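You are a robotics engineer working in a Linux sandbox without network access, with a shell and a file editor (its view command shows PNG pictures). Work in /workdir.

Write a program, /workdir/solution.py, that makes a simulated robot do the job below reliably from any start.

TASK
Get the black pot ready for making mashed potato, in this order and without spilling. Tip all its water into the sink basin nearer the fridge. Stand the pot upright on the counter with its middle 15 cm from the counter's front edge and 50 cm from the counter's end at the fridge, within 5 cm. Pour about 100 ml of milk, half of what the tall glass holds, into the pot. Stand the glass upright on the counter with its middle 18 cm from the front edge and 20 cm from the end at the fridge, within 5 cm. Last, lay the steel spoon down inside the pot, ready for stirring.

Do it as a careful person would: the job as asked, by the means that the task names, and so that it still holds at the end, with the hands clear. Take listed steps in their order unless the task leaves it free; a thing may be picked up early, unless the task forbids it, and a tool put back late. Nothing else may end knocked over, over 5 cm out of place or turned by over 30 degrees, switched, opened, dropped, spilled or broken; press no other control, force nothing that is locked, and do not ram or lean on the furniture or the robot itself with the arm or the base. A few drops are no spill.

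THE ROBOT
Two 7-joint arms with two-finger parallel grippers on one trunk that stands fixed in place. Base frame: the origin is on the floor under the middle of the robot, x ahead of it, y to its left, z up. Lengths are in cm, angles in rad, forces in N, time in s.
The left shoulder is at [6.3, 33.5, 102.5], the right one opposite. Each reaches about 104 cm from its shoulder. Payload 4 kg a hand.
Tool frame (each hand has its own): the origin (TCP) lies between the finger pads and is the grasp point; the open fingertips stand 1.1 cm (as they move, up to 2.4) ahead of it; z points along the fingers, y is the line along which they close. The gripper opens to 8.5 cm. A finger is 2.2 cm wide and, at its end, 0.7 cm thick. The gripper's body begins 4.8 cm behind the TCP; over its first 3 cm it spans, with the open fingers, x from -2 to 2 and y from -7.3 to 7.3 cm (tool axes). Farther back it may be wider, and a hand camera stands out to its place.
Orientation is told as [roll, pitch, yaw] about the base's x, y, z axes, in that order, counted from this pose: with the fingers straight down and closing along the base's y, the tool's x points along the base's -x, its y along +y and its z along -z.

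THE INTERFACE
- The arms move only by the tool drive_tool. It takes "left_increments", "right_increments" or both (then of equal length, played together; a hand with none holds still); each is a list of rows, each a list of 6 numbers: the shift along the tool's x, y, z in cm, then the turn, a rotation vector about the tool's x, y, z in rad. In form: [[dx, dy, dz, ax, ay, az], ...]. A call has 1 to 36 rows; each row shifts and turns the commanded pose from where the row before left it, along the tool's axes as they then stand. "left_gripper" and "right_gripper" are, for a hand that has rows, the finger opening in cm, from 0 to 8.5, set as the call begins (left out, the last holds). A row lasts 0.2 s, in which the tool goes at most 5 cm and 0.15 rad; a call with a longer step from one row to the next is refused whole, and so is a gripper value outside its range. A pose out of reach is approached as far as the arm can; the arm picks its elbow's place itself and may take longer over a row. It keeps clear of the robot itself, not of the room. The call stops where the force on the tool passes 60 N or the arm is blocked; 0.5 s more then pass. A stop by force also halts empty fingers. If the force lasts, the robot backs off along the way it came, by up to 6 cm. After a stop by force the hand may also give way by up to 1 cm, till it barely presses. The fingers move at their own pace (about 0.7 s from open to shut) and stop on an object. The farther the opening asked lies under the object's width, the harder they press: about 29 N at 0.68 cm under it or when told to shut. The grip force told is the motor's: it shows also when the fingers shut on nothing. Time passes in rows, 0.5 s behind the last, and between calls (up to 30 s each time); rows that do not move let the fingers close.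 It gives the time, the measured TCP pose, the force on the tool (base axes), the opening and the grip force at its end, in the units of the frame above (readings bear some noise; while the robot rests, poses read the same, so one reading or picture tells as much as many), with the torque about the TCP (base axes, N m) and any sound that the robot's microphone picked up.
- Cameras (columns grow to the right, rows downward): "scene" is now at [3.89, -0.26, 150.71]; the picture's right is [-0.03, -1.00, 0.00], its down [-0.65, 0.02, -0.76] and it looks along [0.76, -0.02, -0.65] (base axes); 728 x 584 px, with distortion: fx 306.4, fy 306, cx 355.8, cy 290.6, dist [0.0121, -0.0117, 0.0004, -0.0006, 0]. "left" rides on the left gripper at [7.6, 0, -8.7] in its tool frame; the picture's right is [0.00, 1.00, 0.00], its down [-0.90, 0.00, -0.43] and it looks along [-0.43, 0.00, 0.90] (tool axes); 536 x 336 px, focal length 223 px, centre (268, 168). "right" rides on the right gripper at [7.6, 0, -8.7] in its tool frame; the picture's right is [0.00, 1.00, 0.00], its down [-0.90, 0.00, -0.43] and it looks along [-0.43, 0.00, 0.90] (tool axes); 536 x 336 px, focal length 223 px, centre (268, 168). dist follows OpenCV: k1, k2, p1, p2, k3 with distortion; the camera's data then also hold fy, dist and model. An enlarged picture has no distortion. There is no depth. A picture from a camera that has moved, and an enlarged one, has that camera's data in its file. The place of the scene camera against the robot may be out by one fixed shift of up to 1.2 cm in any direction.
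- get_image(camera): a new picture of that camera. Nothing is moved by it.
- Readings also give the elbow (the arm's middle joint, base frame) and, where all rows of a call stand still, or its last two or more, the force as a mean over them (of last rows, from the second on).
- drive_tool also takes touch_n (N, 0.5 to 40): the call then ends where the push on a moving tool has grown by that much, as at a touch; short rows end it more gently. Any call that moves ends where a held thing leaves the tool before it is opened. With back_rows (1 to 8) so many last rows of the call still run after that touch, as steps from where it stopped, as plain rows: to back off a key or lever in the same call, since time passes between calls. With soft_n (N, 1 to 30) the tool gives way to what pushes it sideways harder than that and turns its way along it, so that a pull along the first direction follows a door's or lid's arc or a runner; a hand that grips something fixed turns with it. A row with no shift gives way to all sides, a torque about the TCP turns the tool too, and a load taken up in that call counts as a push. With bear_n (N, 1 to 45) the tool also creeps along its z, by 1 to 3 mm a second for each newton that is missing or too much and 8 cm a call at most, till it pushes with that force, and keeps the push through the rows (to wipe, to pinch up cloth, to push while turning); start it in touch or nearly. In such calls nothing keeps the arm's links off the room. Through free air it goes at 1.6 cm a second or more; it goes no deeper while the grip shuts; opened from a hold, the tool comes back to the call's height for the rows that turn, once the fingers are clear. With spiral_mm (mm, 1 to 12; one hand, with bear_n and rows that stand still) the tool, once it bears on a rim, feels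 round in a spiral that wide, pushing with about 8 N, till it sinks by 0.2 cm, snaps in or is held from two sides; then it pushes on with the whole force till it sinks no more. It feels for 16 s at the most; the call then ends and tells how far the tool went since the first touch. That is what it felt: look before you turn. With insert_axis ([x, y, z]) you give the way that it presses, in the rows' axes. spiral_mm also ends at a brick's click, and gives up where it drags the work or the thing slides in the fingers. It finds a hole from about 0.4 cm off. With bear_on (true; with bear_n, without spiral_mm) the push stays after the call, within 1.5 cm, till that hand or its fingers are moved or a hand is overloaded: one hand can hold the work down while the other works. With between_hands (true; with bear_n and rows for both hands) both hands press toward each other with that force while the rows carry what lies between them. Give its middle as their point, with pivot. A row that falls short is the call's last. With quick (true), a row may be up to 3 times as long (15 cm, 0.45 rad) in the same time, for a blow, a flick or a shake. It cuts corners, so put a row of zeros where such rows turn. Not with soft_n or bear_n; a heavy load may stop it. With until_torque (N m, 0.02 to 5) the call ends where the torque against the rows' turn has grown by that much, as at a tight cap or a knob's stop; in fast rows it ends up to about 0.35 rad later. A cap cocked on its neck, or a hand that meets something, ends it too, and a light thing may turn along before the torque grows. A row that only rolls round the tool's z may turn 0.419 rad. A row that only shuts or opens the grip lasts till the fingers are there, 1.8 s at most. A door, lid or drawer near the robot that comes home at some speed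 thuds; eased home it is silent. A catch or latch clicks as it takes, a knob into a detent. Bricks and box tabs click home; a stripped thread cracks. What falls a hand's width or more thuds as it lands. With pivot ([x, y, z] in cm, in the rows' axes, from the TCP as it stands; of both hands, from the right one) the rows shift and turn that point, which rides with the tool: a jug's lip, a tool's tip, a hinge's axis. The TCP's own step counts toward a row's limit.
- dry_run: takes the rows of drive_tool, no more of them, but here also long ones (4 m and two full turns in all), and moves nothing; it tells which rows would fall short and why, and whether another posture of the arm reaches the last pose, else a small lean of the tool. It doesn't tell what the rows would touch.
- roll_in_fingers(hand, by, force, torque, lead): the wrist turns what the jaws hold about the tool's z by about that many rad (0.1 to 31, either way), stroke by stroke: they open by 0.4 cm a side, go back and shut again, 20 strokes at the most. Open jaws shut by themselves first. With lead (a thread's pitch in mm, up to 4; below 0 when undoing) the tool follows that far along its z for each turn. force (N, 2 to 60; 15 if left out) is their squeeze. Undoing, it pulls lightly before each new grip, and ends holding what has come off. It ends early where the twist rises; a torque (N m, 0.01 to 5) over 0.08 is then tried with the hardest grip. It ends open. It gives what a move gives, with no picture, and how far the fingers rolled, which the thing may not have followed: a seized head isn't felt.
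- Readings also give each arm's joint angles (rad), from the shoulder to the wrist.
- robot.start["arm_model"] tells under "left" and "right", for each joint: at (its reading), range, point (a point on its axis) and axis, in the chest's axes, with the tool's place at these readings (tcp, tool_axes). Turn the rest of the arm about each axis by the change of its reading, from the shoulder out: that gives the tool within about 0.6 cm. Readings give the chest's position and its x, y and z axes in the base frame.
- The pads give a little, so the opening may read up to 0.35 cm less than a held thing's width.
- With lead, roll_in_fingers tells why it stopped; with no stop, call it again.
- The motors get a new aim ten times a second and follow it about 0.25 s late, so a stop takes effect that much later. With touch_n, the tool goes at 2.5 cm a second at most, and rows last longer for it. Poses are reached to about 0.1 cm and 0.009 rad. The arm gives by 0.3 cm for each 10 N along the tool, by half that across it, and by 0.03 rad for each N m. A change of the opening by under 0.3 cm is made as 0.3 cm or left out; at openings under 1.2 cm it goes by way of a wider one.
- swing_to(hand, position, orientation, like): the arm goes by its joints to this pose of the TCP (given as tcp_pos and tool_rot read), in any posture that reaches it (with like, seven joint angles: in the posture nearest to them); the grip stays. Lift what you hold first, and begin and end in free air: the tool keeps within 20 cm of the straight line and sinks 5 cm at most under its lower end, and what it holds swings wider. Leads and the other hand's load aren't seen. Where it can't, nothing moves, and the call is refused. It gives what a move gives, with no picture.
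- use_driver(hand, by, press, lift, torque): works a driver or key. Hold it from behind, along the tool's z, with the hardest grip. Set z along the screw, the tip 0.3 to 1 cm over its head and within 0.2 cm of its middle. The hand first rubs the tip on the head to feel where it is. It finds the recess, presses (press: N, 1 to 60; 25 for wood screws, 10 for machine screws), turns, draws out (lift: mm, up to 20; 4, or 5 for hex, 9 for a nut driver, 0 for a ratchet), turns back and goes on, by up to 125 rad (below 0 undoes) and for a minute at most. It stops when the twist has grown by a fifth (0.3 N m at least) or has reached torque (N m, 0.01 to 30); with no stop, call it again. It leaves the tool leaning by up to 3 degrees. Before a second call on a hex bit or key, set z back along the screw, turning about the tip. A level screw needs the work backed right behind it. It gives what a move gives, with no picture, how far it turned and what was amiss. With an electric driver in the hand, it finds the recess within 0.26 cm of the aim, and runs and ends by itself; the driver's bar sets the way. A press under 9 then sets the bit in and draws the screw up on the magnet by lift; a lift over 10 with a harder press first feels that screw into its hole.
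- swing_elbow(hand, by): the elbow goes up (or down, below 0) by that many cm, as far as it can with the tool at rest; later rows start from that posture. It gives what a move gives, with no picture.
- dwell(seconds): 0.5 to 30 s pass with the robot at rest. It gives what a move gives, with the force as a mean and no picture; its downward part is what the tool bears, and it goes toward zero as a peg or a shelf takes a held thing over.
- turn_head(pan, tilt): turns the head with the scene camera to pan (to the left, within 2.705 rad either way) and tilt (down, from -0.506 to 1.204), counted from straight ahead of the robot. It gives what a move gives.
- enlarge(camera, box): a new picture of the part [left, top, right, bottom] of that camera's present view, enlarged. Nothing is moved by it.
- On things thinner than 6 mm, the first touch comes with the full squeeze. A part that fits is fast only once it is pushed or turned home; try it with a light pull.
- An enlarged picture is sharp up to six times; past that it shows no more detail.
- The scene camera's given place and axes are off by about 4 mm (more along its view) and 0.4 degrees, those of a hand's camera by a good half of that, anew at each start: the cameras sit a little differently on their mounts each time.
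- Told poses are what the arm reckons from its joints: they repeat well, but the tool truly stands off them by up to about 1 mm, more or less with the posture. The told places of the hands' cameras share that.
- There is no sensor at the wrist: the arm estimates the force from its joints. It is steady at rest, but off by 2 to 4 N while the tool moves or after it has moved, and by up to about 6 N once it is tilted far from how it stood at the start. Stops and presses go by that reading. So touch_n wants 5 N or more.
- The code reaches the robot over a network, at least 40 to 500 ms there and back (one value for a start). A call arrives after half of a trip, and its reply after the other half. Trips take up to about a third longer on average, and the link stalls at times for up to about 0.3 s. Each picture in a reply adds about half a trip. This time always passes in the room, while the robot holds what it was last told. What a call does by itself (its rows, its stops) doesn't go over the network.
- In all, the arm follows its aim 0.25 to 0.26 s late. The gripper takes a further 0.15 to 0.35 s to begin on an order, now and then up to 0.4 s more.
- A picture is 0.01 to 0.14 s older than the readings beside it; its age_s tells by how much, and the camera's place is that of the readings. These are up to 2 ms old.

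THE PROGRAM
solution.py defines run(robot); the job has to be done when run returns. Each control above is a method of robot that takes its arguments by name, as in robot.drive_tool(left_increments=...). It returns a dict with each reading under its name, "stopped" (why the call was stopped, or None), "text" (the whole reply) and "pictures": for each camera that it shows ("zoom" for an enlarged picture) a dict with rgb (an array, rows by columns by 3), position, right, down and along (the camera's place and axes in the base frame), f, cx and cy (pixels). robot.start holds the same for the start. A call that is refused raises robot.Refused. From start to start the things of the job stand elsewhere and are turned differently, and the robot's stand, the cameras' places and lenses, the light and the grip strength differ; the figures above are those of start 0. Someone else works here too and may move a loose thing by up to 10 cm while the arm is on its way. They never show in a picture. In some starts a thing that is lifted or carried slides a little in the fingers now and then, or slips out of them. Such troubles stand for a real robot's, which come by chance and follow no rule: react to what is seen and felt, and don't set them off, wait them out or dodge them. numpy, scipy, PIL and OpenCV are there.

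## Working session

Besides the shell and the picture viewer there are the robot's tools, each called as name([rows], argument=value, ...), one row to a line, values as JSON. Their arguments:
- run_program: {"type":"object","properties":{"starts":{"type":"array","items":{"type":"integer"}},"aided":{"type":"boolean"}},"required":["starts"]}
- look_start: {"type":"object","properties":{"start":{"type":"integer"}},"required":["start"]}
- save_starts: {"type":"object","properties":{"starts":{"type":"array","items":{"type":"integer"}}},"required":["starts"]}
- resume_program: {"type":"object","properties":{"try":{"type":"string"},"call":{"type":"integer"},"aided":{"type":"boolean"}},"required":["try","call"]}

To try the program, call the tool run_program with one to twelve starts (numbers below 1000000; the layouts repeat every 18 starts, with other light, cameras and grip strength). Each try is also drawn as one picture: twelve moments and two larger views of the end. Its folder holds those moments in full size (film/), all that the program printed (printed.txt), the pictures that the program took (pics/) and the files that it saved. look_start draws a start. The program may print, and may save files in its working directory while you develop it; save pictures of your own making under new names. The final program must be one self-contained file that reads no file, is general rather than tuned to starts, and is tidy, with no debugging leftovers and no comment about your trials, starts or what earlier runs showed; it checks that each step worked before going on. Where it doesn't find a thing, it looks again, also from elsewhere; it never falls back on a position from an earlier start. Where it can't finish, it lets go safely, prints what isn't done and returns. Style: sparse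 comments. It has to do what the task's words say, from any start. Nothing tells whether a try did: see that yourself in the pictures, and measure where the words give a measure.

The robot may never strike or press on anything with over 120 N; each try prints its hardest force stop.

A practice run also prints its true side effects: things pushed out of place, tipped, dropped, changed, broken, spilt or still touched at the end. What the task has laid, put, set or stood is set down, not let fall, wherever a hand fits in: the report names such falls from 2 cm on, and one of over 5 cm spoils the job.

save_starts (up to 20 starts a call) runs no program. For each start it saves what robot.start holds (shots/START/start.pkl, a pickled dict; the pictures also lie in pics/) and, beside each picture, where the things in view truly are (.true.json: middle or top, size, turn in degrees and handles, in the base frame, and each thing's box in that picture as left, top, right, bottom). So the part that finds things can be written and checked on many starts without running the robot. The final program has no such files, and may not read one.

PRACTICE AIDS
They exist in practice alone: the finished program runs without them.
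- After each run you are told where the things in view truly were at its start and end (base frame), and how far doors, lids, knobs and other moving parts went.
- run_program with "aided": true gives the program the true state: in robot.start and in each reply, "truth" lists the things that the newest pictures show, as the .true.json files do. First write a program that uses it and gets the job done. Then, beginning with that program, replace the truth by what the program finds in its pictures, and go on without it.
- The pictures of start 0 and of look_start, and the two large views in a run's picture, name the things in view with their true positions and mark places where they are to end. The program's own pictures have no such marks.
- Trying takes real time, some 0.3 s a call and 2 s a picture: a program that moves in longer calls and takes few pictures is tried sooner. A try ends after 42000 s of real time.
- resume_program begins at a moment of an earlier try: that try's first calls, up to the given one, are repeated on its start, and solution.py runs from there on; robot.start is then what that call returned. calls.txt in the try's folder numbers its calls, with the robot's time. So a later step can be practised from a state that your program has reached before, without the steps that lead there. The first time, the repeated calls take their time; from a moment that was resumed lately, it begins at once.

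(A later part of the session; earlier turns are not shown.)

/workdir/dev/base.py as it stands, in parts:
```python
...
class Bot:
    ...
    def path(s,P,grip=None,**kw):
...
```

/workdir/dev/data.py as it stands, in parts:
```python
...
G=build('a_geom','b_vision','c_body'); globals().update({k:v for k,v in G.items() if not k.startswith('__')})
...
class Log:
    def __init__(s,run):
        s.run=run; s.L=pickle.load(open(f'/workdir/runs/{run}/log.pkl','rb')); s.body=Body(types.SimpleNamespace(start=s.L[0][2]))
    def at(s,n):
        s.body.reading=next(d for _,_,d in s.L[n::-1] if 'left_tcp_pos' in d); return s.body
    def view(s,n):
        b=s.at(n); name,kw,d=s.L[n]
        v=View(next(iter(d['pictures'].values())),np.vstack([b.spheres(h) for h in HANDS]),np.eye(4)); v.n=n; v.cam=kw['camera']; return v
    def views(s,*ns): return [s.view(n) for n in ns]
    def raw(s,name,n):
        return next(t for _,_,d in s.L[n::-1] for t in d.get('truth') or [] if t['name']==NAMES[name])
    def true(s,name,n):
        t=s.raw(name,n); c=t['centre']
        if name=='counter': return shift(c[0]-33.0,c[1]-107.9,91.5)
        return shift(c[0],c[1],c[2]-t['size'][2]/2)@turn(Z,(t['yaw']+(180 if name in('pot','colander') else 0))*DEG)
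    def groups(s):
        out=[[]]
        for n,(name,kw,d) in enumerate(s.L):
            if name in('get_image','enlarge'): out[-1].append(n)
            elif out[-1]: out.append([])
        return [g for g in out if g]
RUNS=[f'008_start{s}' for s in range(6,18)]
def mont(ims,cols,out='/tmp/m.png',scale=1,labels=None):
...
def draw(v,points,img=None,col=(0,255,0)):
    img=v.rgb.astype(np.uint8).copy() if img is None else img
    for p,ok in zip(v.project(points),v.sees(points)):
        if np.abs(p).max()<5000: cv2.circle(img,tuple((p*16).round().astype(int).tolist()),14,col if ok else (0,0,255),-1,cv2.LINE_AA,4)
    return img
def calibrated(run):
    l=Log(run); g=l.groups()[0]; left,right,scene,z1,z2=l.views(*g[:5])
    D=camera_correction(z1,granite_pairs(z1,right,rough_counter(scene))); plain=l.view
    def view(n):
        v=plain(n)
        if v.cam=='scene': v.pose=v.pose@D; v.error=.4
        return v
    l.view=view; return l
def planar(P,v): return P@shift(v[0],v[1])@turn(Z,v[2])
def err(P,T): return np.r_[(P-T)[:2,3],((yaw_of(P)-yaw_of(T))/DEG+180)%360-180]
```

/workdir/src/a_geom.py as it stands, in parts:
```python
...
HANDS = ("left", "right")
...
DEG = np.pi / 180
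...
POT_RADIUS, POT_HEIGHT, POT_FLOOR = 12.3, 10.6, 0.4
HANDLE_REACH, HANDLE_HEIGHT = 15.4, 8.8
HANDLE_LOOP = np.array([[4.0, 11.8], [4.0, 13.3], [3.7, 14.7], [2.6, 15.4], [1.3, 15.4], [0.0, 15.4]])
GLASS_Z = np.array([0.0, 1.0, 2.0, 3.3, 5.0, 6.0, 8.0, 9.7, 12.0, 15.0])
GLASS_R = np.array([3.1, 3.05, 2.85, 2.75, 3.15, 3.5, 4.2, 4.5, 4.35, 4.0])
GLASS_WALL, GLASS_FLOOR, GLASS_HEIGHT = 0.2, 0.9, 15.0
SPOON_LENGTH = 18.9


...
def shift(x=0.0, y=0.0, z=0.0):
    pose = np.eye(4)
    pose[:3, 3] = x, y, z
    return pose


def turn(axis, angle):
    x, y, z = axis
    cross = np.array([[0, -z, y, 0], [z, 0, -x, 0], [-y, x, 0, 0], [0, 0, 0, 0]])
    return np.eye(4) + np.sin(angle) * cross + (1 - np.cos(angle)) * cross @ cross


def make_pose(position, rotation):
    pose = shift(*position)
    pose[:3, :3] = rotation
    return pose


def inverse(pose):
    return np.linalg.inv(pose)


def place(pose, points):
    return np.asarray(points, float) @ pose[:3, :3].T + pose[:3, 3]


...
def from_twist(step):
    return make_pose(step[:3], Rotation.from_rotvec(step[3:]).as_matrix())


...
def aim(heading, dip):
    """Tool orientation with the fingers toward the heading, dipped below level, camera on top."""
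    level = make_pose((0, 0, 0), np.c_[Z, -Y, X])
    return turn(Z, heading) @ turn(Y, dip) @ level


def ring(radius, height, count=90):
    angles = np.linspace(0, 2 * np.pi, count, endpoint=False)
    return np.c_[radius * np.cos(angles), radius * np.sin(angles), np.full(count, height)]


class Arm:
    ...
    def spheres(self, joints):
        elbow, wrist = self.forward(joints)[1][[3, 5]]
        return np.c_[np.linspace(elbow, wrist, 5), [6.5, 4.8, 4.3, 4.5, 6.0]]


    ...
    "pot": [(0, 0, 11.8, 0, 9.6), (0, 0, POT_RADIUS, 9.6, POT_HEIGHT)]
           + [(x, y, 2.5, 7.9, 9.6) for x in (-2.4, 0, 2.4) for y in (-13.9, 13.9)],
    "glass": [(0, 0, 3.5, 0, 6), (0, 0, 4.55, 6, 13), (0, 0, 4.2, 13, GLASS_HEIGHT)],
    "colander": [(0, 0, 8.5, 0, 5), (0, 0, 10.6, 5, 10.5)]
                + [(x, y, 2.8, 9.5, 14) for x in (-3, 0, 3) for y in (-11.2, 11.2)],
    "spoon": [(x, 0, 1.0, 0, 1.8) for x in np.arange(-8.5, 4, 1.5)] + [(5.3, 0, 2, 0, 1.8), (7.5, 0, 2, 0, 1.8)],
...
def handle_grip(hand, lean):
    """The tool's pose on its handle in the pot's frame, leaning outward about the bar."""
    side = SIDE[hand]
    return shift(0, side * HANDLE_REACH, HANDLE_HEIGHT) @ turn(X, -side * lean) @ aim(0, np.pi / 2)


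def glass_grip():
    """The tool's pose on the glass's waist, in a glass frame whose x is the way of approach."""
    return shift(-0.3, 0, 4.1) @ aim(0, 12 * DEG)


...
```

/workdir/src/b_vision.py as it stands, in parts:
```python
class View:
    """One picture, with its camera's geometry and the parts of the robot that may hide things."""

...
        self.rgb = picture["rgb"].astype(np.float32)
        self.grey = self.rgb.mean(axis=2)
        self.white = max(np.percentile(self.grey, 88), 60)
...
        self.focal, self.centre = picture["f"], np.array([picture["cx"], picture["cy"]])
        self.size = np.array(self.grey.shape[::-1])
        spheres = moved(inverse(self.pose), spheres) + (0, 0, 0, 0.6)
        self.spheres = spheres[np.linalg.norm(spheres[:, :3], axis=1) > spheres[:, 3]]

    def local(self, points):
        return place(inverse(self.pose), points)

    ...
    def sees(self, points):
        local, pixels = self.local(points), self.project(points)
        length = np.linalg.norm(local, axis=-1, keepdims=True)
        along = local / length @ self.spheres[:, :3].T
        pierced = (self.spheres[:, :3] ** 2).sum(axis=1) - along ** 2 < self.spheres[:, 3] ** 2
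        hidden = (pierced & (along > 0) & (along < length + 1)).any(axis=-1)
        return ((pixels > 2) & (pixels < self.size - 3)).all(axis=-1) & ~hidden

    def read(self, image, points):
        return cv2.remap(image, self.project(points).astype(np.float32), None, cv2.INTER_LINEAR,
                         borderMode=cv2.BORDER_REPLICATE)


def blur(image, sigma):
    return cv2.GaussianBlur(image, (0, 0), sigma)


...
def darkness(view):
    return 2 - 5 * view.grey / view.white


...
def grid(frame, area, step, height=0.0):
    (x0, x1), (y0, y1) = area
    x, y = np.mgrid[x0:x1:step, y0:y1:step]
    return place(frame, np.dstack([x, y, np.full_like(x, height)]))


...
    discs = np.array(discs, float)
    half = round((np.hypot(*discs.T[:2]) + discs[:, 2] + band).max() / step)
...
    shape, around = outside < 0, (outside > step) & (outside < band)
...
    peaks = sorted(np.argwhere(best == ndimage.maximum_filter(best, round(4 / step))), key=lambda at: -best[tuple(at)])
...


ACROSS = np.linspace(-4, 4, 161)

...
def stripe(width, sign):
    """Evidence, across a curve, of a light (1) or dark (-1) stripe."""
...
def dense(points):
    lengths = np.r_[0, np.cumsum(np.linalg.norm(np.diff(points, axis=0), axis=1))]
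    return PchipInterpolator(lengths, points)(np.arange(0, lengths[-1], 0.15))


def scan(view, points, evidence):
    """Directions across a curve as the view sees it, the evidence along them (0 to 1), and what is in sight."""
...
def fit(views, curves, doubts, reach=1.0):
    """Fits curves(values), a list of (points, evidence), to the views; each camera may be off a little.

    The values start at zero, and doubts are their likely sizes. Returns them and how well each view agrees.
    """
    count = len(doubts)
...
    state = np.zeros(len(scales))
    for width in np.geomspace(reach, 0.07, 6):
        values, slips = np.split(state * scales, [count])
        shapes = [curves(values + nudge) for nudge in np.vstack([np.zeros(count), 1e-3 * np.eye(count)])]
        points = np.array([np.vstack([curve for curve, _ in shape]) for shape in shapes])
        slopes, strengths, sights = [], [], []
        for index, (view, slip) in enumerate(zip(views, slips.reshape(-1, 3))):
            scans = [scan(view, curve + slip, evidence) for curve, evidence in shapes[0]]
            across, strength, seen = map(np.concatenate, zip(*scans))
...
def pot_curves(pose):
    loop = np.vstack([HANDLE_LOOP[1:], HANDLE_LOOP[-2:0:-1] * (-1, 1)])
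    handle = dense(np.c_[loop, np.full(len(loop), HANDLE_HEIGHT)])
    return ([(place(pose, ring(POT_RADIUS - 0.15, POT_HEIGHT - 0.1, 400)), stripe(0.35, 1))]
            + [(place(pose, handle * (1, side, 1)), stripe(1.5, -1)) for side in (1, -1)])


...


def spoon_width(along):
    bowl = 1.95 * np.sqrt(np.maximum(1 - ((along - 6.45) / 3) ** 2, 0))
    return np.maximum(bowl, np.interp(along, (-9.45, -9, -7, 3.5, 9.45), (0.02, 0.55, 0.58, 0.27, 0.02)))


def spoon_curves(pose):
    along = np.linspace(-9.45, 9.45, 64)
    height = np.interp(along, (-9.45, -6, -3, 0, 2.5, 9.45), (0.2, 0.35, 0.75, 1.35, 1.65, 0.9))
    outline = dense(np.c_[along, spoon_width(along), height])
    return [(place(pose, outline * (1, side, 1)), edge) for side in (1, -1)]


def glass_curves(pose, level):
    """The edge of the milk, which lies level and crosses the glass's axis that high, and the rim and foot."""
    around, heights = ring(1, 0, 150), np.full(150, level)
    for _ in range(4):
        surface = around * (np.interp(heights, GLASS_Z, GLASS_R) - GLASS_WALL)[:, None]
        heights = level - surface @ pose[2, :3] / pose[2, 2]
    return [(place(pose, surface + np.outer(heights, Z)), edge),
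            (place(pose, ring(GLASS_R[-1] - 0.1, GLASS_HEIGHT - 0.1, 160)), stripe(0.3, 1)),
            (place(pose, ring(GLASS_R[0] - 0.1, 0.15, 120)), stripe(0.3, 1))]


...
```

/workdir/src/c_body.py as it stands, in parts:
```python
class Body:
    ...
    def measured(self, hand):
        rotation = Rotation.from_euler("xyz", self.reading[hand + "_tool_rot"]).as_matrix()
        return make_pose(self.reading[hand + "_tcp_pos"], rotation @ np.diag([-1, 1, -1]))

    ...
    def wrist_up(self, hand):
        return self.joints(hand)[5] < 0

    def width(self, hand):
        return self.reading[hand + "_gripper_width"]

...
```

View /tmp/m.png

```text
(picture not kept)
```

```bash
cd /workdir && python - <<'E'
s=open('src/b_vision.py').read()
s=s.replace('''    def __init__(self, camera, picture, spheres):''','''    def __init__(self, picture, spheres, correction):''')
s=s.replace('''        self.pose = make_pose(picture["position"], np.c_[picture["right"], picture["down"], picture["along"]])
''','''        axes = np.c_[picture["right"], picture["down"], picture["along"]]
        self.pose = make_pose(picture["position"], axes) @ correction
''')
s=s.replace('''        self.error = 1.0 if camera == "scene" else 0.25\n''','')
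a=s.index('def search('); b=s.index('ACROSS =')
s=s[:a]+'''def search(views, cue, points, discs, band, yaws=(0,), usable=True):
    """Places (grid point, yaw) where a shape of discs (x, y, radius) stands out from the band around it, best first."""
    step = np.linalg.norm(points[1, 0] - points[0, 0])
    plan = sum(usable * view.sees(points) * view.read(blur(np.clip(cue(view), -1, 1), 0.8), points) for view in views)
    discs = np.array(discs, float)
    half = round((np.hypot(*discs.T[:2]) + discs[:, 2] + band).max() / step)
    cells = grid(np.eye(4), [(-half, half + 1)] * 2, 1)[..., None, :2] * step
    outside = (np.linalg.norm(cells - discs[:, :2], axis=3) - discs[:, 2]).min(axis=2)
    shape, around = outside < 0, (outside > step) & (outside < band)
    kernel = shape / shape.sum() - around / around.sum()
    scores = np.array([cv2.filter2D(plan, -1, ndimage.rotate(kernel, yaw, reshape=False, order=1),
                                    borderType=cv2.BORDER_CONSTANT) for yaw in yaws])
    best = scores.max(axis=0)
    peaks = sorted(np.argwhere(best == ndimage.maximum_filter(best, round(4 / step))), key=lambda at: -best[*at])
    return [(points[i, j], yaws[scores[:, i, j].argmax()] * DEG) for i, j in peaks]


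'''+s[b:]
s=s.replace('''    scales = np.r_[doubts, np.repeat([view.error for view in views], 3)]
''','''    middle = curves(np.zeros(count))[0][0].mean(axis=0)
    scales = np.r_[doubts, np.repeat([0.1 + 0.005 * np.linalg.norm(view.local(middle)) for view in views], 3)]
''')
s=s.replace('''def spoon_width(''','''def handle_yaw(views, pose):
    """The turn that brings the pot's handles to where dark bars stand out from its rim."""
    circle = place(pose, ring(HANDLE_REACH + 0.1, HANDLE_HEIGHT, 720))
    bars = sum(scan(view, circle, stripe(1.5, -1))[1][:, np.abs(ACROSS) < 0.6].mean(axis=1) for view in views)
    bars = ndimage.uniform_filter1d(bars.reshape(2, -1).sum(axis=0), 56, mode="wrap")
    return (bars.argmax() / 2 - 90) * DEG


def spoon_width(''')
s=s.replace("key=lambda at: -best[*at])","key=lambda at: -best[tuple(at)])")
open('src/b_vision.py','w').write(s)
d=open('dev/data.py').read()
d=d.replace("v=View(kw['camera'],next(iter(d['pictures'].values())),np.vstack([b.spheres(h) for h in HANDS]))","v=View(next(iter(d['pictures'].values())),np.vstack([b.spheres(h) for h in HANDS]),np.eye(4))")
open('dev/data.py','w').write(d)
E
cat > /tmp/a.py <<'E'
import sys,time; sys.path.insert(0,'dev')
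from data import *
rng=np.random.default_rng(0)
al=np.arange(-9,9,.5); SP=np.c_[al,al*0,np.minimum(spoon_width(al),9.45-al)]
for r in RUNS:
    l=calibrated(r); g=l.groups()[0]; left,right,scene,z1,z2,ps,pl,gs,gr,ss,sr=l.views(*g[:11]); C=l.true('counter',0)
    t=[time.time()]
    p,_=search([scene,right,left],darkness,grid(C,[(-15,55),(15,95)],.5,10),[(0,0,12.3)],1.5)[0]; T=l.true('pot',0); P=shift(*p[:2],91.5); t.append(time.time())
    v,q=fit([scene,right,left],lambda v:pot_curves(P@shift(*v))[:1],[1.5,1.5]); P=P@shift(*v); P=P@turn(Z,handle_yaw([scene,right,left],P)); t.append(time.time())
    print(r,'pot',err(P,T),q,end=' ')
    p,_=search([scene,right,left],yellowness,grid(C,[(0,66),(0,100)],.5,9),[(0,0,10.5)],4)[0]; print('col',place(inverse(C),p)[:2]-(38.2,54.5),end=' ');t.append(time.time())
    pts=grid(C,[(-8,50),(-8,48)],.25,1); loc=place(inverse(C),pts); T=l.true('spoon',0)
    cs=search([z1,right],darkness,pts,SP,1.2,range(0,360,5),(loc[...,0]>-1)&(loc[...,1]>.5)); t.append(time.time()); print(np.diff(t))
    out=[]
    for p,yaw in cs[:8]:
        P=shift(*p[:2],91.5)@turn(Z,yaw); v,q=fit([z1,right],lambda v:spoon_curves(planar(P,v)),[1,.5,.08],.5)
        out.append(f"{'*' if np.abs(err(planar(P,v),T)/[1,1,4]).max()<1 else ''}{q}")
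    print('    ',*out)
    # close inspections
    for g in l.groups()[1:]:
        b=l.at(g[0])
        for name in ('pot','glass','spoon'):
            T=l.true(name,g[-1]); h='left' if name=='glass' else 'right'
            near=np.linalg.norm((b.measured(h)-T)[:2,3])<(19 if name=='pot' else 9) and abs(b.width(h)-{'pot':3,'glass':8.5,'spoon':2.6}[name])<.15 and T[2,3]<91.7
            if not near: continue
            P=planar(T,rng.normal(0,1,3)*[.4,.4,.03]); vs=l.views(*g)
            if name=='glass': v,q=fit(vs,lambda v:glass_curves(P@shift(v[0],v[1]),8+v[2]),[1,1,1],.6); e=np.r_[err(P@shift(*v[:2]),T)[:2],8+v[2]]
            else: v,q=fit(vs,lambda v:G[name+'_curves'](planar(P,v)),[1,1,.08],.6); e=err(planar(P,v),T)
            if g[0]<125: print('      ',name,g[0],e,q,end='')
    print()
E
python /tmp/a.py | sed 's/  */ /g'
```

```text
008_start6 pot [-0.09 0. 1. ] [0.77 0.84 0.7 ] col [0.3 4. ] [0.03 0.19 0.06 0.25]
 *[0.77 0.6 ] [0.23 0.12] [0.19 0.15] [0.33 0.55] [0.22 0.21] [0.19 0.12] [0.06 0.06] [0.17 0.02]
 pot 19 [-0.24 -0.24 1.31] [0.86 0.7 0.58] pot 23 [-0.01 -0.15 2.33] [0.87 0.83 0.78] glass 61 [ 0.14 -0.22 8.01] [0.53 0.58 0.7 ] glass 66 [ 0.33 -0.4 7.96] [0.73 0.7 0.63] glass 88 [ 0.19 -0.24 8.01] [0.53 0.61 0.7 ] glass 93 [ 0.37 -0.39 7.96] [0.73 0.71 0.61] glass 115 [ 0.14 -0.25 8.01] [0.56 0.62 0.7 ] glass 120 [ 0.35 -0.42 7.97] [0.75 0.7 0.62]
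008_start7 pot [-0.23 0.28 0.5 ] [0.75 0.84 0.58] col [1.8 0.5] [0.02 0.19 0.05 0.22]
 *[0.66 0.49] [0.25 0.09] [0.22 0.18] [0.25 0.15] [0.16 0.15] [0.2 0.15] [0.19 0.17] [0.17 0.08]
 pot 19 [-0.56 -0.03 0.15] [0.85 0.62 0.56] pot 23 [0.09 0.13 2.92] [0.79 0.85 0.76] glass 61 [0.1 0.07 8. ] [0.43 0.6 0.7 ] glass 66 [ 0.14 -0.02 7.97] [0.74 0.61 0.7 ] spoon 111 [-0.13 0.03 -0.28] [0.69 0.73] spoon 115 [-0.08 0. -0.21] [0.68 0.69]
008_start8 pot [0.13 0.38 0.5 ] [0.8 0.86 0.74] col [0.8 2.5] [0.02 0.19 0.05 0.22]
 *[0.84 0.52] [0.14 0.13] [0.21 0.13] [0.17 0.12] [0.15 0.16] [0.07 0.08] [0.17 0.06] [0.14 0.08]
 pot 19 [0.05 0.29 1.35] [0.86 0.87 0.61] pot 23 [0.24 0.17 0.46] [0.86 0.83 0.76] glass 61 [0.33 0.22 8.04] [0.47 0.66 0.76] glass 66 [0.41 0.16 8.06] [0.79 0.66 0.71] spoon 111 [ 0.17 -0.07 0.81] [0.82 0.58] spoon 115 [ 0.09 -0.07 0.47] [0.78 0.66]
008_start9 pot [-0.02 -0.17 0.5 ] [0.79 0.81 0.67] col [0.8 1.5] [0.02 0.2 0.06 0.22]
 *[0.83 0.58] [0.24 0.07] [0.06 0.04] [0.23 0.39] [0.16 0.04] [0.12 0.05] [0.28 0.05] [0.27 0.07]
 pot 19 [-0.07 -0.26 1.27] [0.86 0.75 0.83] pot 23 [-0.07 -0.21 1.54] [0.83 0.84 0.74] glass 61 [-0.17 -0.18 8.05] [0.64 0.55 0.68] glass 66 [ 0.13 -0.34 8. ] [0.72 0.68 0.63] spoon 111 [ 0.05 -0.25 0.57] [0.81 0.74] spoon 115 [-0.15 -0.25 0.68] [0.78 0.66]
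008_start10 pot [0.15 0.36 0. ] [0.79 0.89 0.74] col [0.3 2. ] [0.02 0.19 0.06 0.21]
 *[0.79 0.62] [0.25 0.06] [0.22 0.1 ] [0.21 0.11] [0.17 0.15] [0.14 0.1 ] [0.26 0.09] [0.2 0.09]
 pot 19 [0.01 0.3 0.79] [0.84 0.73 0.71] pot 23 [0.18 0.26 1.42] [0.83 0.68 0.7 ] glass 61 [ 0.39 -0.01 8. ] [0.17 0.63 0.72] glass 66 [ 0.36 -0.03 7.91] [0.77 0.57 0.62] spoon 111 [-0.25 0.1 -0.34] [0.78 0.64] spoon 115 [-0.43 0.15 -0.7 ] [0.75 0.54]
008_start11 pot [0.02 0.29 0.5 ] [0.64 0.71 0.64] col [1.3 3.5] [0.02 0.2 0.06 0.22]
 *[0.84 0.68] [0.4 0.33] [0.24 0.13] [0.23 0.14] [0.17 0.17] [0.07 0.09] [0.14 0.05] [0.11 0.09]
 pot 19 [ 0.2 0.11 -0.03] [0.82 0.73 0.88] pot 23 [0.26 0.34 0.25] [0.84 0.65 0.82] pot 43 [0.2 0.17 0.84] [0.82 0.72 0.85] pot 47 [0.35 0.36 3.08] [0.8 0.67 0.77] pot 66 [0.25 0.16 0.06] [0.82 0.72 0.85] pot 70 [ 0.26 0.29 -0.38] [0.84 0.66 0.79] glass 108 [0.14 0.02 8.06] [0.72 0.67 0.71] glass 113 [ 0.18 -0.06 8.06] [0.75 0.66 0.69]
008_start12 pot [0.04 0.16 0.5 ] [0.74 0.79 0.71] col [0.3 2. ] [0.02 0.19 0.05 0.21]
 *[0.83 0.58] [0.22 0.1 ] [0.18 0.11] [0.21 0.1 ] [0.26 0.16] [0.13 0.08] [0.19 0.12] [0.24 0.1 ]
 pot 19 [-0.21 0.1 0.34] [0.83 0.76 0.66] pot 23 [0.16 0.19 3.02] [0.79 0.73 0.75] glass 61 [0.37 0.21 8.02] [0.63 0.7 0.65] glass 66 [0.51 0.13 7.94] [0.76 0.67 0.73] spoon 111 [-0.12 -0.15 0.45] [0.8 0.65] spoon 115 [ 0.08 -0.01 -0.1 ] [0.76 0.55]
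008_start13 pot [-0.08 0.07 0. ] [0.73 0.87 0.68] col [ 2.8 -1. ] [0.02 0.2 0.06 0.22]
 *[0.76 0.51] [0.24 0.15] [0.23 0.13] [0.23 0.12] [0.14 0.12] [0.22 0.22] [0.19 0.05] [0.06 0.07]
 pot 19 [-0.17 -0.1 -1.34] [0.81 0.68 0.62] pot 23 [ 0.17 -0.06 -0.5 ] [0.83 0.86 0.83] glass 61 [ 0.19 -0.03 8.01] [0.76 0.72 0.68] glass 66 [ 0.26 -0.07 7.98] [0.79 0.7 0.66] spoon 111 [-0.2 -0.26 0.31] [0.73 0.7 ] spoon 115 [-0.67 0.09 -0.58] [0.41 0.63]
008_start14 pot [-0.03 0.28 1. ] [0.83 0.77 0.64] col [0.8 2.5] [0.02 0.18 0.05 0.2 ]
 [0.21 0.08] [0.22 0.08] [0.19 0.09] [0.08 0.03] [0.16 0.03] *[0.35 0.19] [0.11 0.02] [0.27 0.06]
 pot 20 [-0.11 0.05 -0.33] [0.91 0.69 0.63] pot 24 [0.11 0.09 2.59] [0.89 0.82 0.73] glass 62 [-0.02 0.11 8.06] [0.58 0.71 0.73] glass 67 [ 0.13 -0.05 8.04] [0.7 0.68 0.64] spoon 112 [-0.05 0.08 -0.37] [0.46 0.62] spoon 116 [-0.02 0.12 -0.57] [0.56 0.64]
008_start15 pot [ 0.12 -0.1 0. ] [0.77 0.81 0.72] col [1.3 0.5] [0.02 0.18 0.05 0.2 ]
 *[0.78 0.58] [0.23 0.18] [0.23 0.16] [0.22 0.1 ] [0.2 0.21] [0.15 0.17] [0.18 0.07] [0.13 0.08]
 pot 19 [-0.23 -0.15 -0.64] [0.77 0.72 0.62] pot 23 [ 0.28 -0.06 1.9 ] [0.81 0.64 0.77] glass 61 [ 0.13 -0.12 8. ] [0.54 0.69 0.72] glass 66 [ 0.22 -0.11 7.93] [0.69 0.67 0.67] spoon 111 [-0.68 -0.18 -0.25] [0.77 0.62] spoon 115 [-0.53 -0.24 -0.06] [0.85 0.64]
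008_start16 pot [0.12 0.17 0.5 ] [0.75 0.93 0.68] col [ 2.8 -0.5] [0.02 0.19 0.05 0.21]
 *[0.84 0.65] [0.31 0.2 ] [0.3 0.19] [0.18 0.13] [0.18 0.15] [0.11 0.11] [0.16 0.07] [0.17 0.07]
 pot 19 [-0.23 0.2 -0.16] [0.88 0.75 0.52] pot 23 [0.21 0.13 0.61] [0.87 0.85 0.77] glass 61 [ 0.3 -0.08 8. ] [0.71 0.68 0.69] glass 66 [ 0.43 -0.08 7.99] [0.76 0.72 0.64] spoon 111 [-0.15 0.06 -0.39] [0.83 0.71] spoon 115 [-0.09 0.13 -0.49] [0.92 0.79]
008_start17 pot [ 0.13 0.28 72.5 ] [0.68 0.72 0.64] col [0.8 1.5] [0.02 0.19 0.06 0.21]
 *[0.81 0.45] [0.21 0.09] [0.22 0.08] [0.16 0.1 ] [0.19 0.09] [0.11 0.09] [0.4 0.18] [0.36 0.4 ]
 pot 19 [-0.27 0.15 -0.42] [0.86 0.7 0.68] pot 23 [0.06 0.27 2.7 ] [0.82 0.66 0.79] glass 61 [ 0.23 -0.06 8.05] [0.53 0.55 0.7 ] glass 66 [ 0.28 -0.16 7.97] [0.76 0.52 0.72] spoon 111 [-0.09 0.07 0.33] [0.79 0.67] spoon 115 [ 0. -0.52 -0.96] [0.68 0.55]
```

```bash
cd /workdir && cat > /tmp/a.py <<'E'
import sys,time; sys.path.insert(0,'dev')
from data import *
A=[];B=[];Cc=[];D=[]; ims=[]
def pc(P,v):
    loop=np.vstack([HANDLE_LOOP[1:],HANDLE_LOOP[-2:0:-1]*(-1,1)])
    h=dense(np.c_[loop,np.full(len(loop),HANDLE_HEIGHT)]); h=h*(1+v[2]/4,1,1)+(0,v[3],v[4])
    return [(place(P,ring(12.15+v[0],10.5+v[1],400)),stripe(.35,1))]+[(place(P,h*(1,s,1)),stripe(1.5,-1)) for s in(1,-1)]
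def gc(P,v):
    return [(place(P,ring(4+v[0],8+v[1],150)),edge),(place(P,ring(3.9+v[2],14.9+v[3],160)),stripe(.3,1)),(place(P,ring(3+v[4],.15+v[5],120)),stripe(.3,1))]
for r in RUNS:
    l=calibrated(r); gs=l.groups(); g=gs[0]; T=l.true('pot',0)
    vs=l.views(g[5],g[6],*gs[1],*gs[2]); v,q=fit(vs,lambda v:pc(T,v),[.5]*5,.5); A.append(v)
    if r in RUNS[:2]:
        for w in (vs[3],vs[6],vs[7]): ims.append(draw(w,np.vstack([c[::4] for c,_ in pc(T,np.zeros(5))])))
    T=l.true('glass',0); gg=[x for x in gs if l.at(x[0]).wrist_up('left')][:2]
    v,q=fit(l.views(g[7],g[8],*gg[0],*gg[1]),lambda v:gc(T,v),[.5]*6,.5); B.append(v)
    P=l.true('counter',0)@shift(38.2,54.5)
    v,q=fit(l.views(*g[:5]),lambda v:[(place(P,ring(10.5+v[0],10.5+v[1],400)),edge)],[1,1],1); Cc.append(np.r_[v,q.mean()])
for M in (A,B,Cc): print(np.mean(M,0),np.std(M,0))
print(np.array(B)[:,1])
mont(ims,3)
E
python /tmp/a.py
```

```text
[-0.24 -0.29 -0.15 -0.21 -0.71] [0.09 0.21 0.06 0.1  0.17]
[-0.07  0.1  -0.11 -0.02  0.    0.25] [0.03 0.08 0.03 0.1  0.03 0.07]
[0.89 0.11 0.62] [0.05 0.23 0.05]
[ 0.11  0.05  0.29  0.05  0.02  0.17  0.07  0.1   0.16 -0.06  0.15  0.07]
```

View /tmp/m.png

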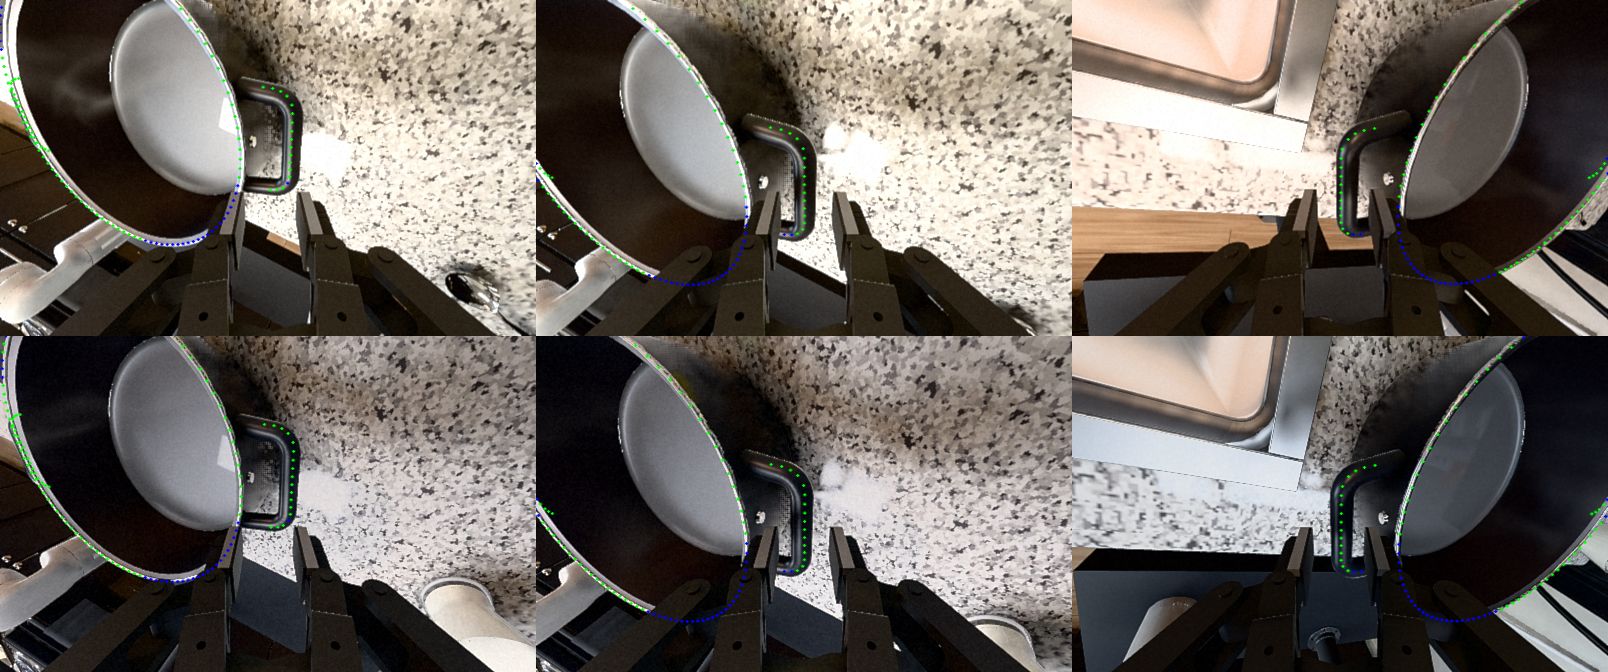

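```bash
cd /workdir && python - <<'E'
def sub(f,*pairs):
    s=open(f).read()
    for a,b in pairs:
        assert a in s,a
        s=s.replace(a,b)
    open(f,'w').write(s)
sub('src/a_geom.py',
("HANDLE_REACH, HANDLE_HEIGHT = 15.4, 8.8","HANDLE_REACH, HANDLE_HEIGHT = 15.2, 8.15"),
("[[4.0, 11.8], [4.0, 13.3], [3.7, 14.7], [2.6, 15.4], [1.3, 15.4], [0.0, 15.4]]","[[4.3, 11.8], [4.0, 13.1], [3.55, 14.5], [2.5, 15.2], [1.3, 15.2], [0.0, 15.2]]"),
("turn(X, -side * lean) @ aim(0, np.pi / 2)","turn(X, -side * lean) @ aim(0, np.pi / 2) @ shift(z=-0.6)"),
("GLASS_WALL, GLASS_FLOOR, GLASS_HEIGHT = 0.2,","GLASS_WALL, GLASS_FLOOR, GLASS_HEIGHT = 0.27,"),
("SPOON_LENGTH = 18.9\n","COLANDER_RADIUS, COLANDER_HEIGHT = 11.4, 10.6\n"),
('''[(0, 0, 8.5, 0, 5), (0, 0, 10.6, 5, 10.5)]
                + [(x, y, 2.8, 9.5, 14) for x in (-3, 0, 3) for y in (-11.2, 11.2)],''','''[(0, 0, 9, 0, 5), (0, 0, COLANDER_RADIUS, 5, COLANDER_HEIGHT), (0, 0, 13.5, 12.5, 14)],'''),
("(x, y, 2.5, 7.9, 9.6)","(x, y, 2.4, 7.3, 9.1)"),
)
s=open('src/b_vision.py').read(); a=s.index('def handle_yaw'); b=s.index('def spoon_width')
s=s[:a]+'''def handle_yaw(views, pose):
    """The turn that brings the pot's handles to where all views show something dark on both sides of it."""
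    circles = place(pose, [ring(HANDLE_REACH + more, HANDLE_HEIGHT, 360) for more in (-0.3, 0, 0.3)])
    dark = [np.where(view.sees(circles), view.read(np.clip(darkness(view), -1, 1), circles), 1) for view in views]
    bars = np.min(dark, axis=0).mean(axis=0).reshape(2, 180).min(axis=0)
    return (ndimage.gaussian_filter1d(bars, 8, mode="wrap").argmax() - 90) * DEG


'''+s[b:]
open('src/b_vision.py','w').write(s)
sub('src/b_vision.py',
("ring(POT_RADIUS - 0.15, POT_HEIGHT - 0.1, 400)","ring(POT_RADIUS - 0.37, POT_HEIGHT - 0.25, 400)"),
("ring(GLASS_R[-1] - 0.1, GLASS_HEIGHT - 0.1, 160)","ring(GLASS_R[-1] - 0.2, GLASS_HEIGHT - 0.12, 160)"),
("ring(GLASS_R[0] - 0.1, 0.15, 120)","ring(GLASS_R[0] - 0.1, 0.4, 120)"),
)
E
cat > dev/sub.py <<'E'
def sub(f,*pairs):
    f='/workdir/'+f; s=open(f).read()
    for a,b in pairs:
        assert s.count(a)==1,(s.count(a),a)
        s=s.replace(a,b)
    open(f,'w').write(s)
def between(f,a,b,new):
    f='/workdir/'+f; s=open(f).read(); i=s.index(a); j=s.index(b,i) if b else len(s)
    open(f,'w').write(s[:i]+new+s[j:])
E
cat > /tmp/a.py <<'E'
import sys,time; sys.path.insert(0,'dev')
from data import *
rng=np.random.default_rng(0); ims=[]
for r in RUNS:
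    l=calibrated(r); gs=l.groups(); g=gs[0]; left,right,scene=l.views(*g[:3]); T=l.true('pot',0); P=shift(*T[:3,3])
    print(r,'yaw %.0f'%(handle_yaw([scene,right,left],P)/DEG-17),end=' ')
    for g in gs[1:]:
        b=l.at(g[0]); T=l.true('pot',g[-1])
        if abs(b.width('right')-3)<.15:
            P=planar(T,rng.normal(0,1,3)*[.4,.4,.03]); v,q=fit(l.views(*g),lambda v:pot_curves(planar(P,v)),[1,1,.08],.6); print(err(planar(P,v),T),end='')
        if 1.2<b.width('right')<1.7:
            P=b.measured('left')@inverse(handle_grip('left',19*DEG))@shift(z=8.15); f=lambda v:P@from_twist(v)@shift(z=-8.15)
            v,q=fit(l.views(*g[:2]),lambda v:pot_curves(f(v)),[.7,.2,.5,.03,.15,.03],1); print('\n   held',v*[1,1,1,57,57,57],q,end='')
        if 5.2<b.width('left')<7.2:
            P=b.measured('left')@inverse(glass_grip())@shift(z=4.1); f=lambda v:P@from_twist(v[:6])@shift(z=-4.1)
            vs=l.views(*g[:3]); v,q=fit(vs,lambda v:glass_curves(f(v),8+v[6]),[.5,.1,.5,.02,.12,1e-4,.7],1); F=f(v); t=l.raw('glass',g[2])
            if r in RUNS[1::3]: print('\n   glass',v*[1,1,1,57,57,57,1],q,place(F,(0,0,7.5))-t['centre'],t['tilt'],'%.1f'%(np.arccos(F[2,2])/DEG),end='')
            if r==RUNS[4] and len(ims)<9: ims+=[draw(w,np.vstack([c[::4] for c,_ in glass_curves(F,8+v[6])])) for w in vs]
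    print()
mont([cv2.resize(i,(i.shape[1]*336//i.shape[0],336)) for i in ims],3)
E
python /tmp/a.py | sed 's/  */ /g' | awk '/held/{n++; if(n%3!=2) next} {print}'
```

```text
008_start6 yaw -9 [-0.23 -0.24 -0.01][ 0.1 -0.12 0.33]
 held [ 0.05 0.02 -0.06 -0.51 0.76 -0.28] [0.77 0.86]
008_start7 yaw -6 [-0.33 0.08 -0.3 ][-0. 0.15 -0.11]
 held [-0.05 0.02 -0.35 -1.4 0.49 -0.06] [0.79 0.77]
 glass [-0.12 0.02 -0.05 0.08 0.04 -0. 0.09] [0.59 0.67 0.96] [0.02 0.05 0.04] 0 0.1
 glass [-0.17 0.01 0.07 0. 0.04 -0. 0. ] [0.69 0.88 0.89] [-0.14 0.11 0.18] 0 0.2
 glass [-0.18 0.05 0.01 -0.28 0.7 0. -0.13] [0.64 0.68 0.71] [-0.05 -0. 0.09] 33 33.2
 glass [-0.17 0.02 0.07 -0.04 0.07 -0. 0. ] [0.69 0.89 0.88] [-0.08 0.11 0.11] 0 0.1
 glass [-0.17 0.01 -0.07 -0.04 0.35 0. 0.09] [0.63 0.65 0.88] [-0.09 0.09 0.06] 0 0.3
008_start8 yaw 61 [ 0.25 -0.05 0.01][-0.03 0.17 0.43]
 held [ 0.13 0.04 -0.2 -1.4 0.7 0.2 ] [0.81 0.68]
008_start9 yaw -7 [-0.27 -0.43 0.16][ 0.13 -0.29 0.12]
 held [-0.21 -0.02 -0.34 0.4 0.81 -0.93] [0.71 0.78]
008_start10 yaw -3 [-0.18 0.27 0.5 ][0.1 0.13 0.33]
 held [-0.09 0.19 -0.15 -0.49 0.25 0.16] [0.84 0.88]
 glass [ 0.29 -0.03 -0.42 -0.53 -0.41 -0. 0.01] [0.58 0.66 0.89] [ 0.29 -0.08 -0.24] 0 0.7
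 glass [ 0.26 0.01 0.33 -0.15 1.71 0. -0.03] [0.66 0.81 0.73] [ 0.12 0.06 -0.13] 2 1.7
 glass [ 0.37 -0.02 0.21 0.45 1.45 -0. -0.18] [0.7 0.62 0.63] [ 0.25 0.12 -0.19] 34 34.0
 glass [ 0.27 0.01 0.32 -0.07 1.74 0. -0.02] [0.66 0.81 0.71] [ 0.12 0.14 -0.13] 2 1.8
 glass [ 0.4 -0.01 0.03 -0.29 2.12 0. 0.08] [0.7 0.69 0.79] [ 0.33 -0.05 -0.39] 2 2.2
008_start11 yaw 2 [ 0.2 0.2 -0.05][0.14 0.27 0.04][0.24 0.24 0.04][0.14 0.3 4.87][0.26 0.26 0.1 ][0.15 0.36 4.96]
 held [-0.03 0.1 -0. -3.1 0.06 0.32] [0.81 0.71]
008_start12 yaw -8 [-0.35 0.07 0.03][0.03 0.24 0. ]
 held [ 0.03 0.17 -0.4 -0.73 0.43 -0.06] [0.83 0.75]
008_start13 yaw -10 [-0.21 -0.15 -0.43][ 0.19 0.04 -0.09]
 held [ 0.02 -0.05 -0.3 -1.36 0.23 -0.16] [0.8 0.73]
 glass [-0.07 -0.01 0.12 0.18 0.07 -0. -0.03] [0.59 0.82 0.64] [ 0.01 -0.06 0.18] 0 0.3
 glass [-0.11 -0.01 0.16 -0.18 -0.1 -0. 0.02] [0.69 0.87 0.79] [-0.1 0.04 0.24] 0 0.3
 glass [-0.12 0.02 0.18 0. 0.18 -0. -0.13] [0.66 0.61 0.67] [-0.1 -0.15 0.16] 33 33.5
 glass [-0.12 -0.01 0.18 -0.23 -0.17 -0. 0. ] [0.69 0.89 0.81] [-0.13 0.04 0.24] 0 0.2
 glass [-0.07 -0.01 0.08 -0.1 0.07 0. 0.09] [0.66 0.68 0.82] [-0.07 -0.07 0.1 ] 0 0.2
008_start14 yaw -5 [-0.15 0.06 0.2 ][-0.1 -0.08 0.23]
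 held [-0.09 0. -0.08 -0.45 1.38 0.2 ] [0.78 0.85]
008_start15 yaw -3 [-0.39 -0.31 -0.08][-0.4 -0.38 -0.01]
 held [-0.33 -0.01 -0.53 -0.79 0.59 -0.64] [0.8 0.75]
008_start16 yaw -5 [-0.12 0.06 0.06][ 0.28 -0.01 0.3 ]
 held [ 0. 0.13 0.01 -0.9 0.19 -0.24] [0.79 0.83]
 glass [ 0.05 -0.02 -0. -0.38 0.47 -0. -0.02] [0.56 0.85 0.61] [ 0.12 -0.03 0.02] 0 0.6
 glass [-0.04 -0.03 0.17 -0.36 0.04 -0. 0.02] [0.66 0.86 0.81] [-0. -0.04 0.16] 0 0.4
 glass [-0.11 -0.03 0.16 -0.06 0. 0. -0.12] [0.61 0.68 0.72] [-0.05 -0.12 0.12] 34 33.5
 glass [-0.01 -0.04 0.15 -0.38 0.07 -0. 0.02] [0.66 0.88 0.82] [-0. -0.04 0.21] 0 0.2
 glass [ 0.17 -0.02 0.32 -0.59 -0.03 0. 0.1 ] [0.62 0.72 0.78] [ 0.04 -0.05 -0.04] 0 0.5
008_start17 yaw -6 [-0.68 -0.07 -0.44][-0.15 0.31 -0.43]
 held [-0.18 0.11 -0.38 -0.54 0.7 -0.48] [0.81 0.89]
```

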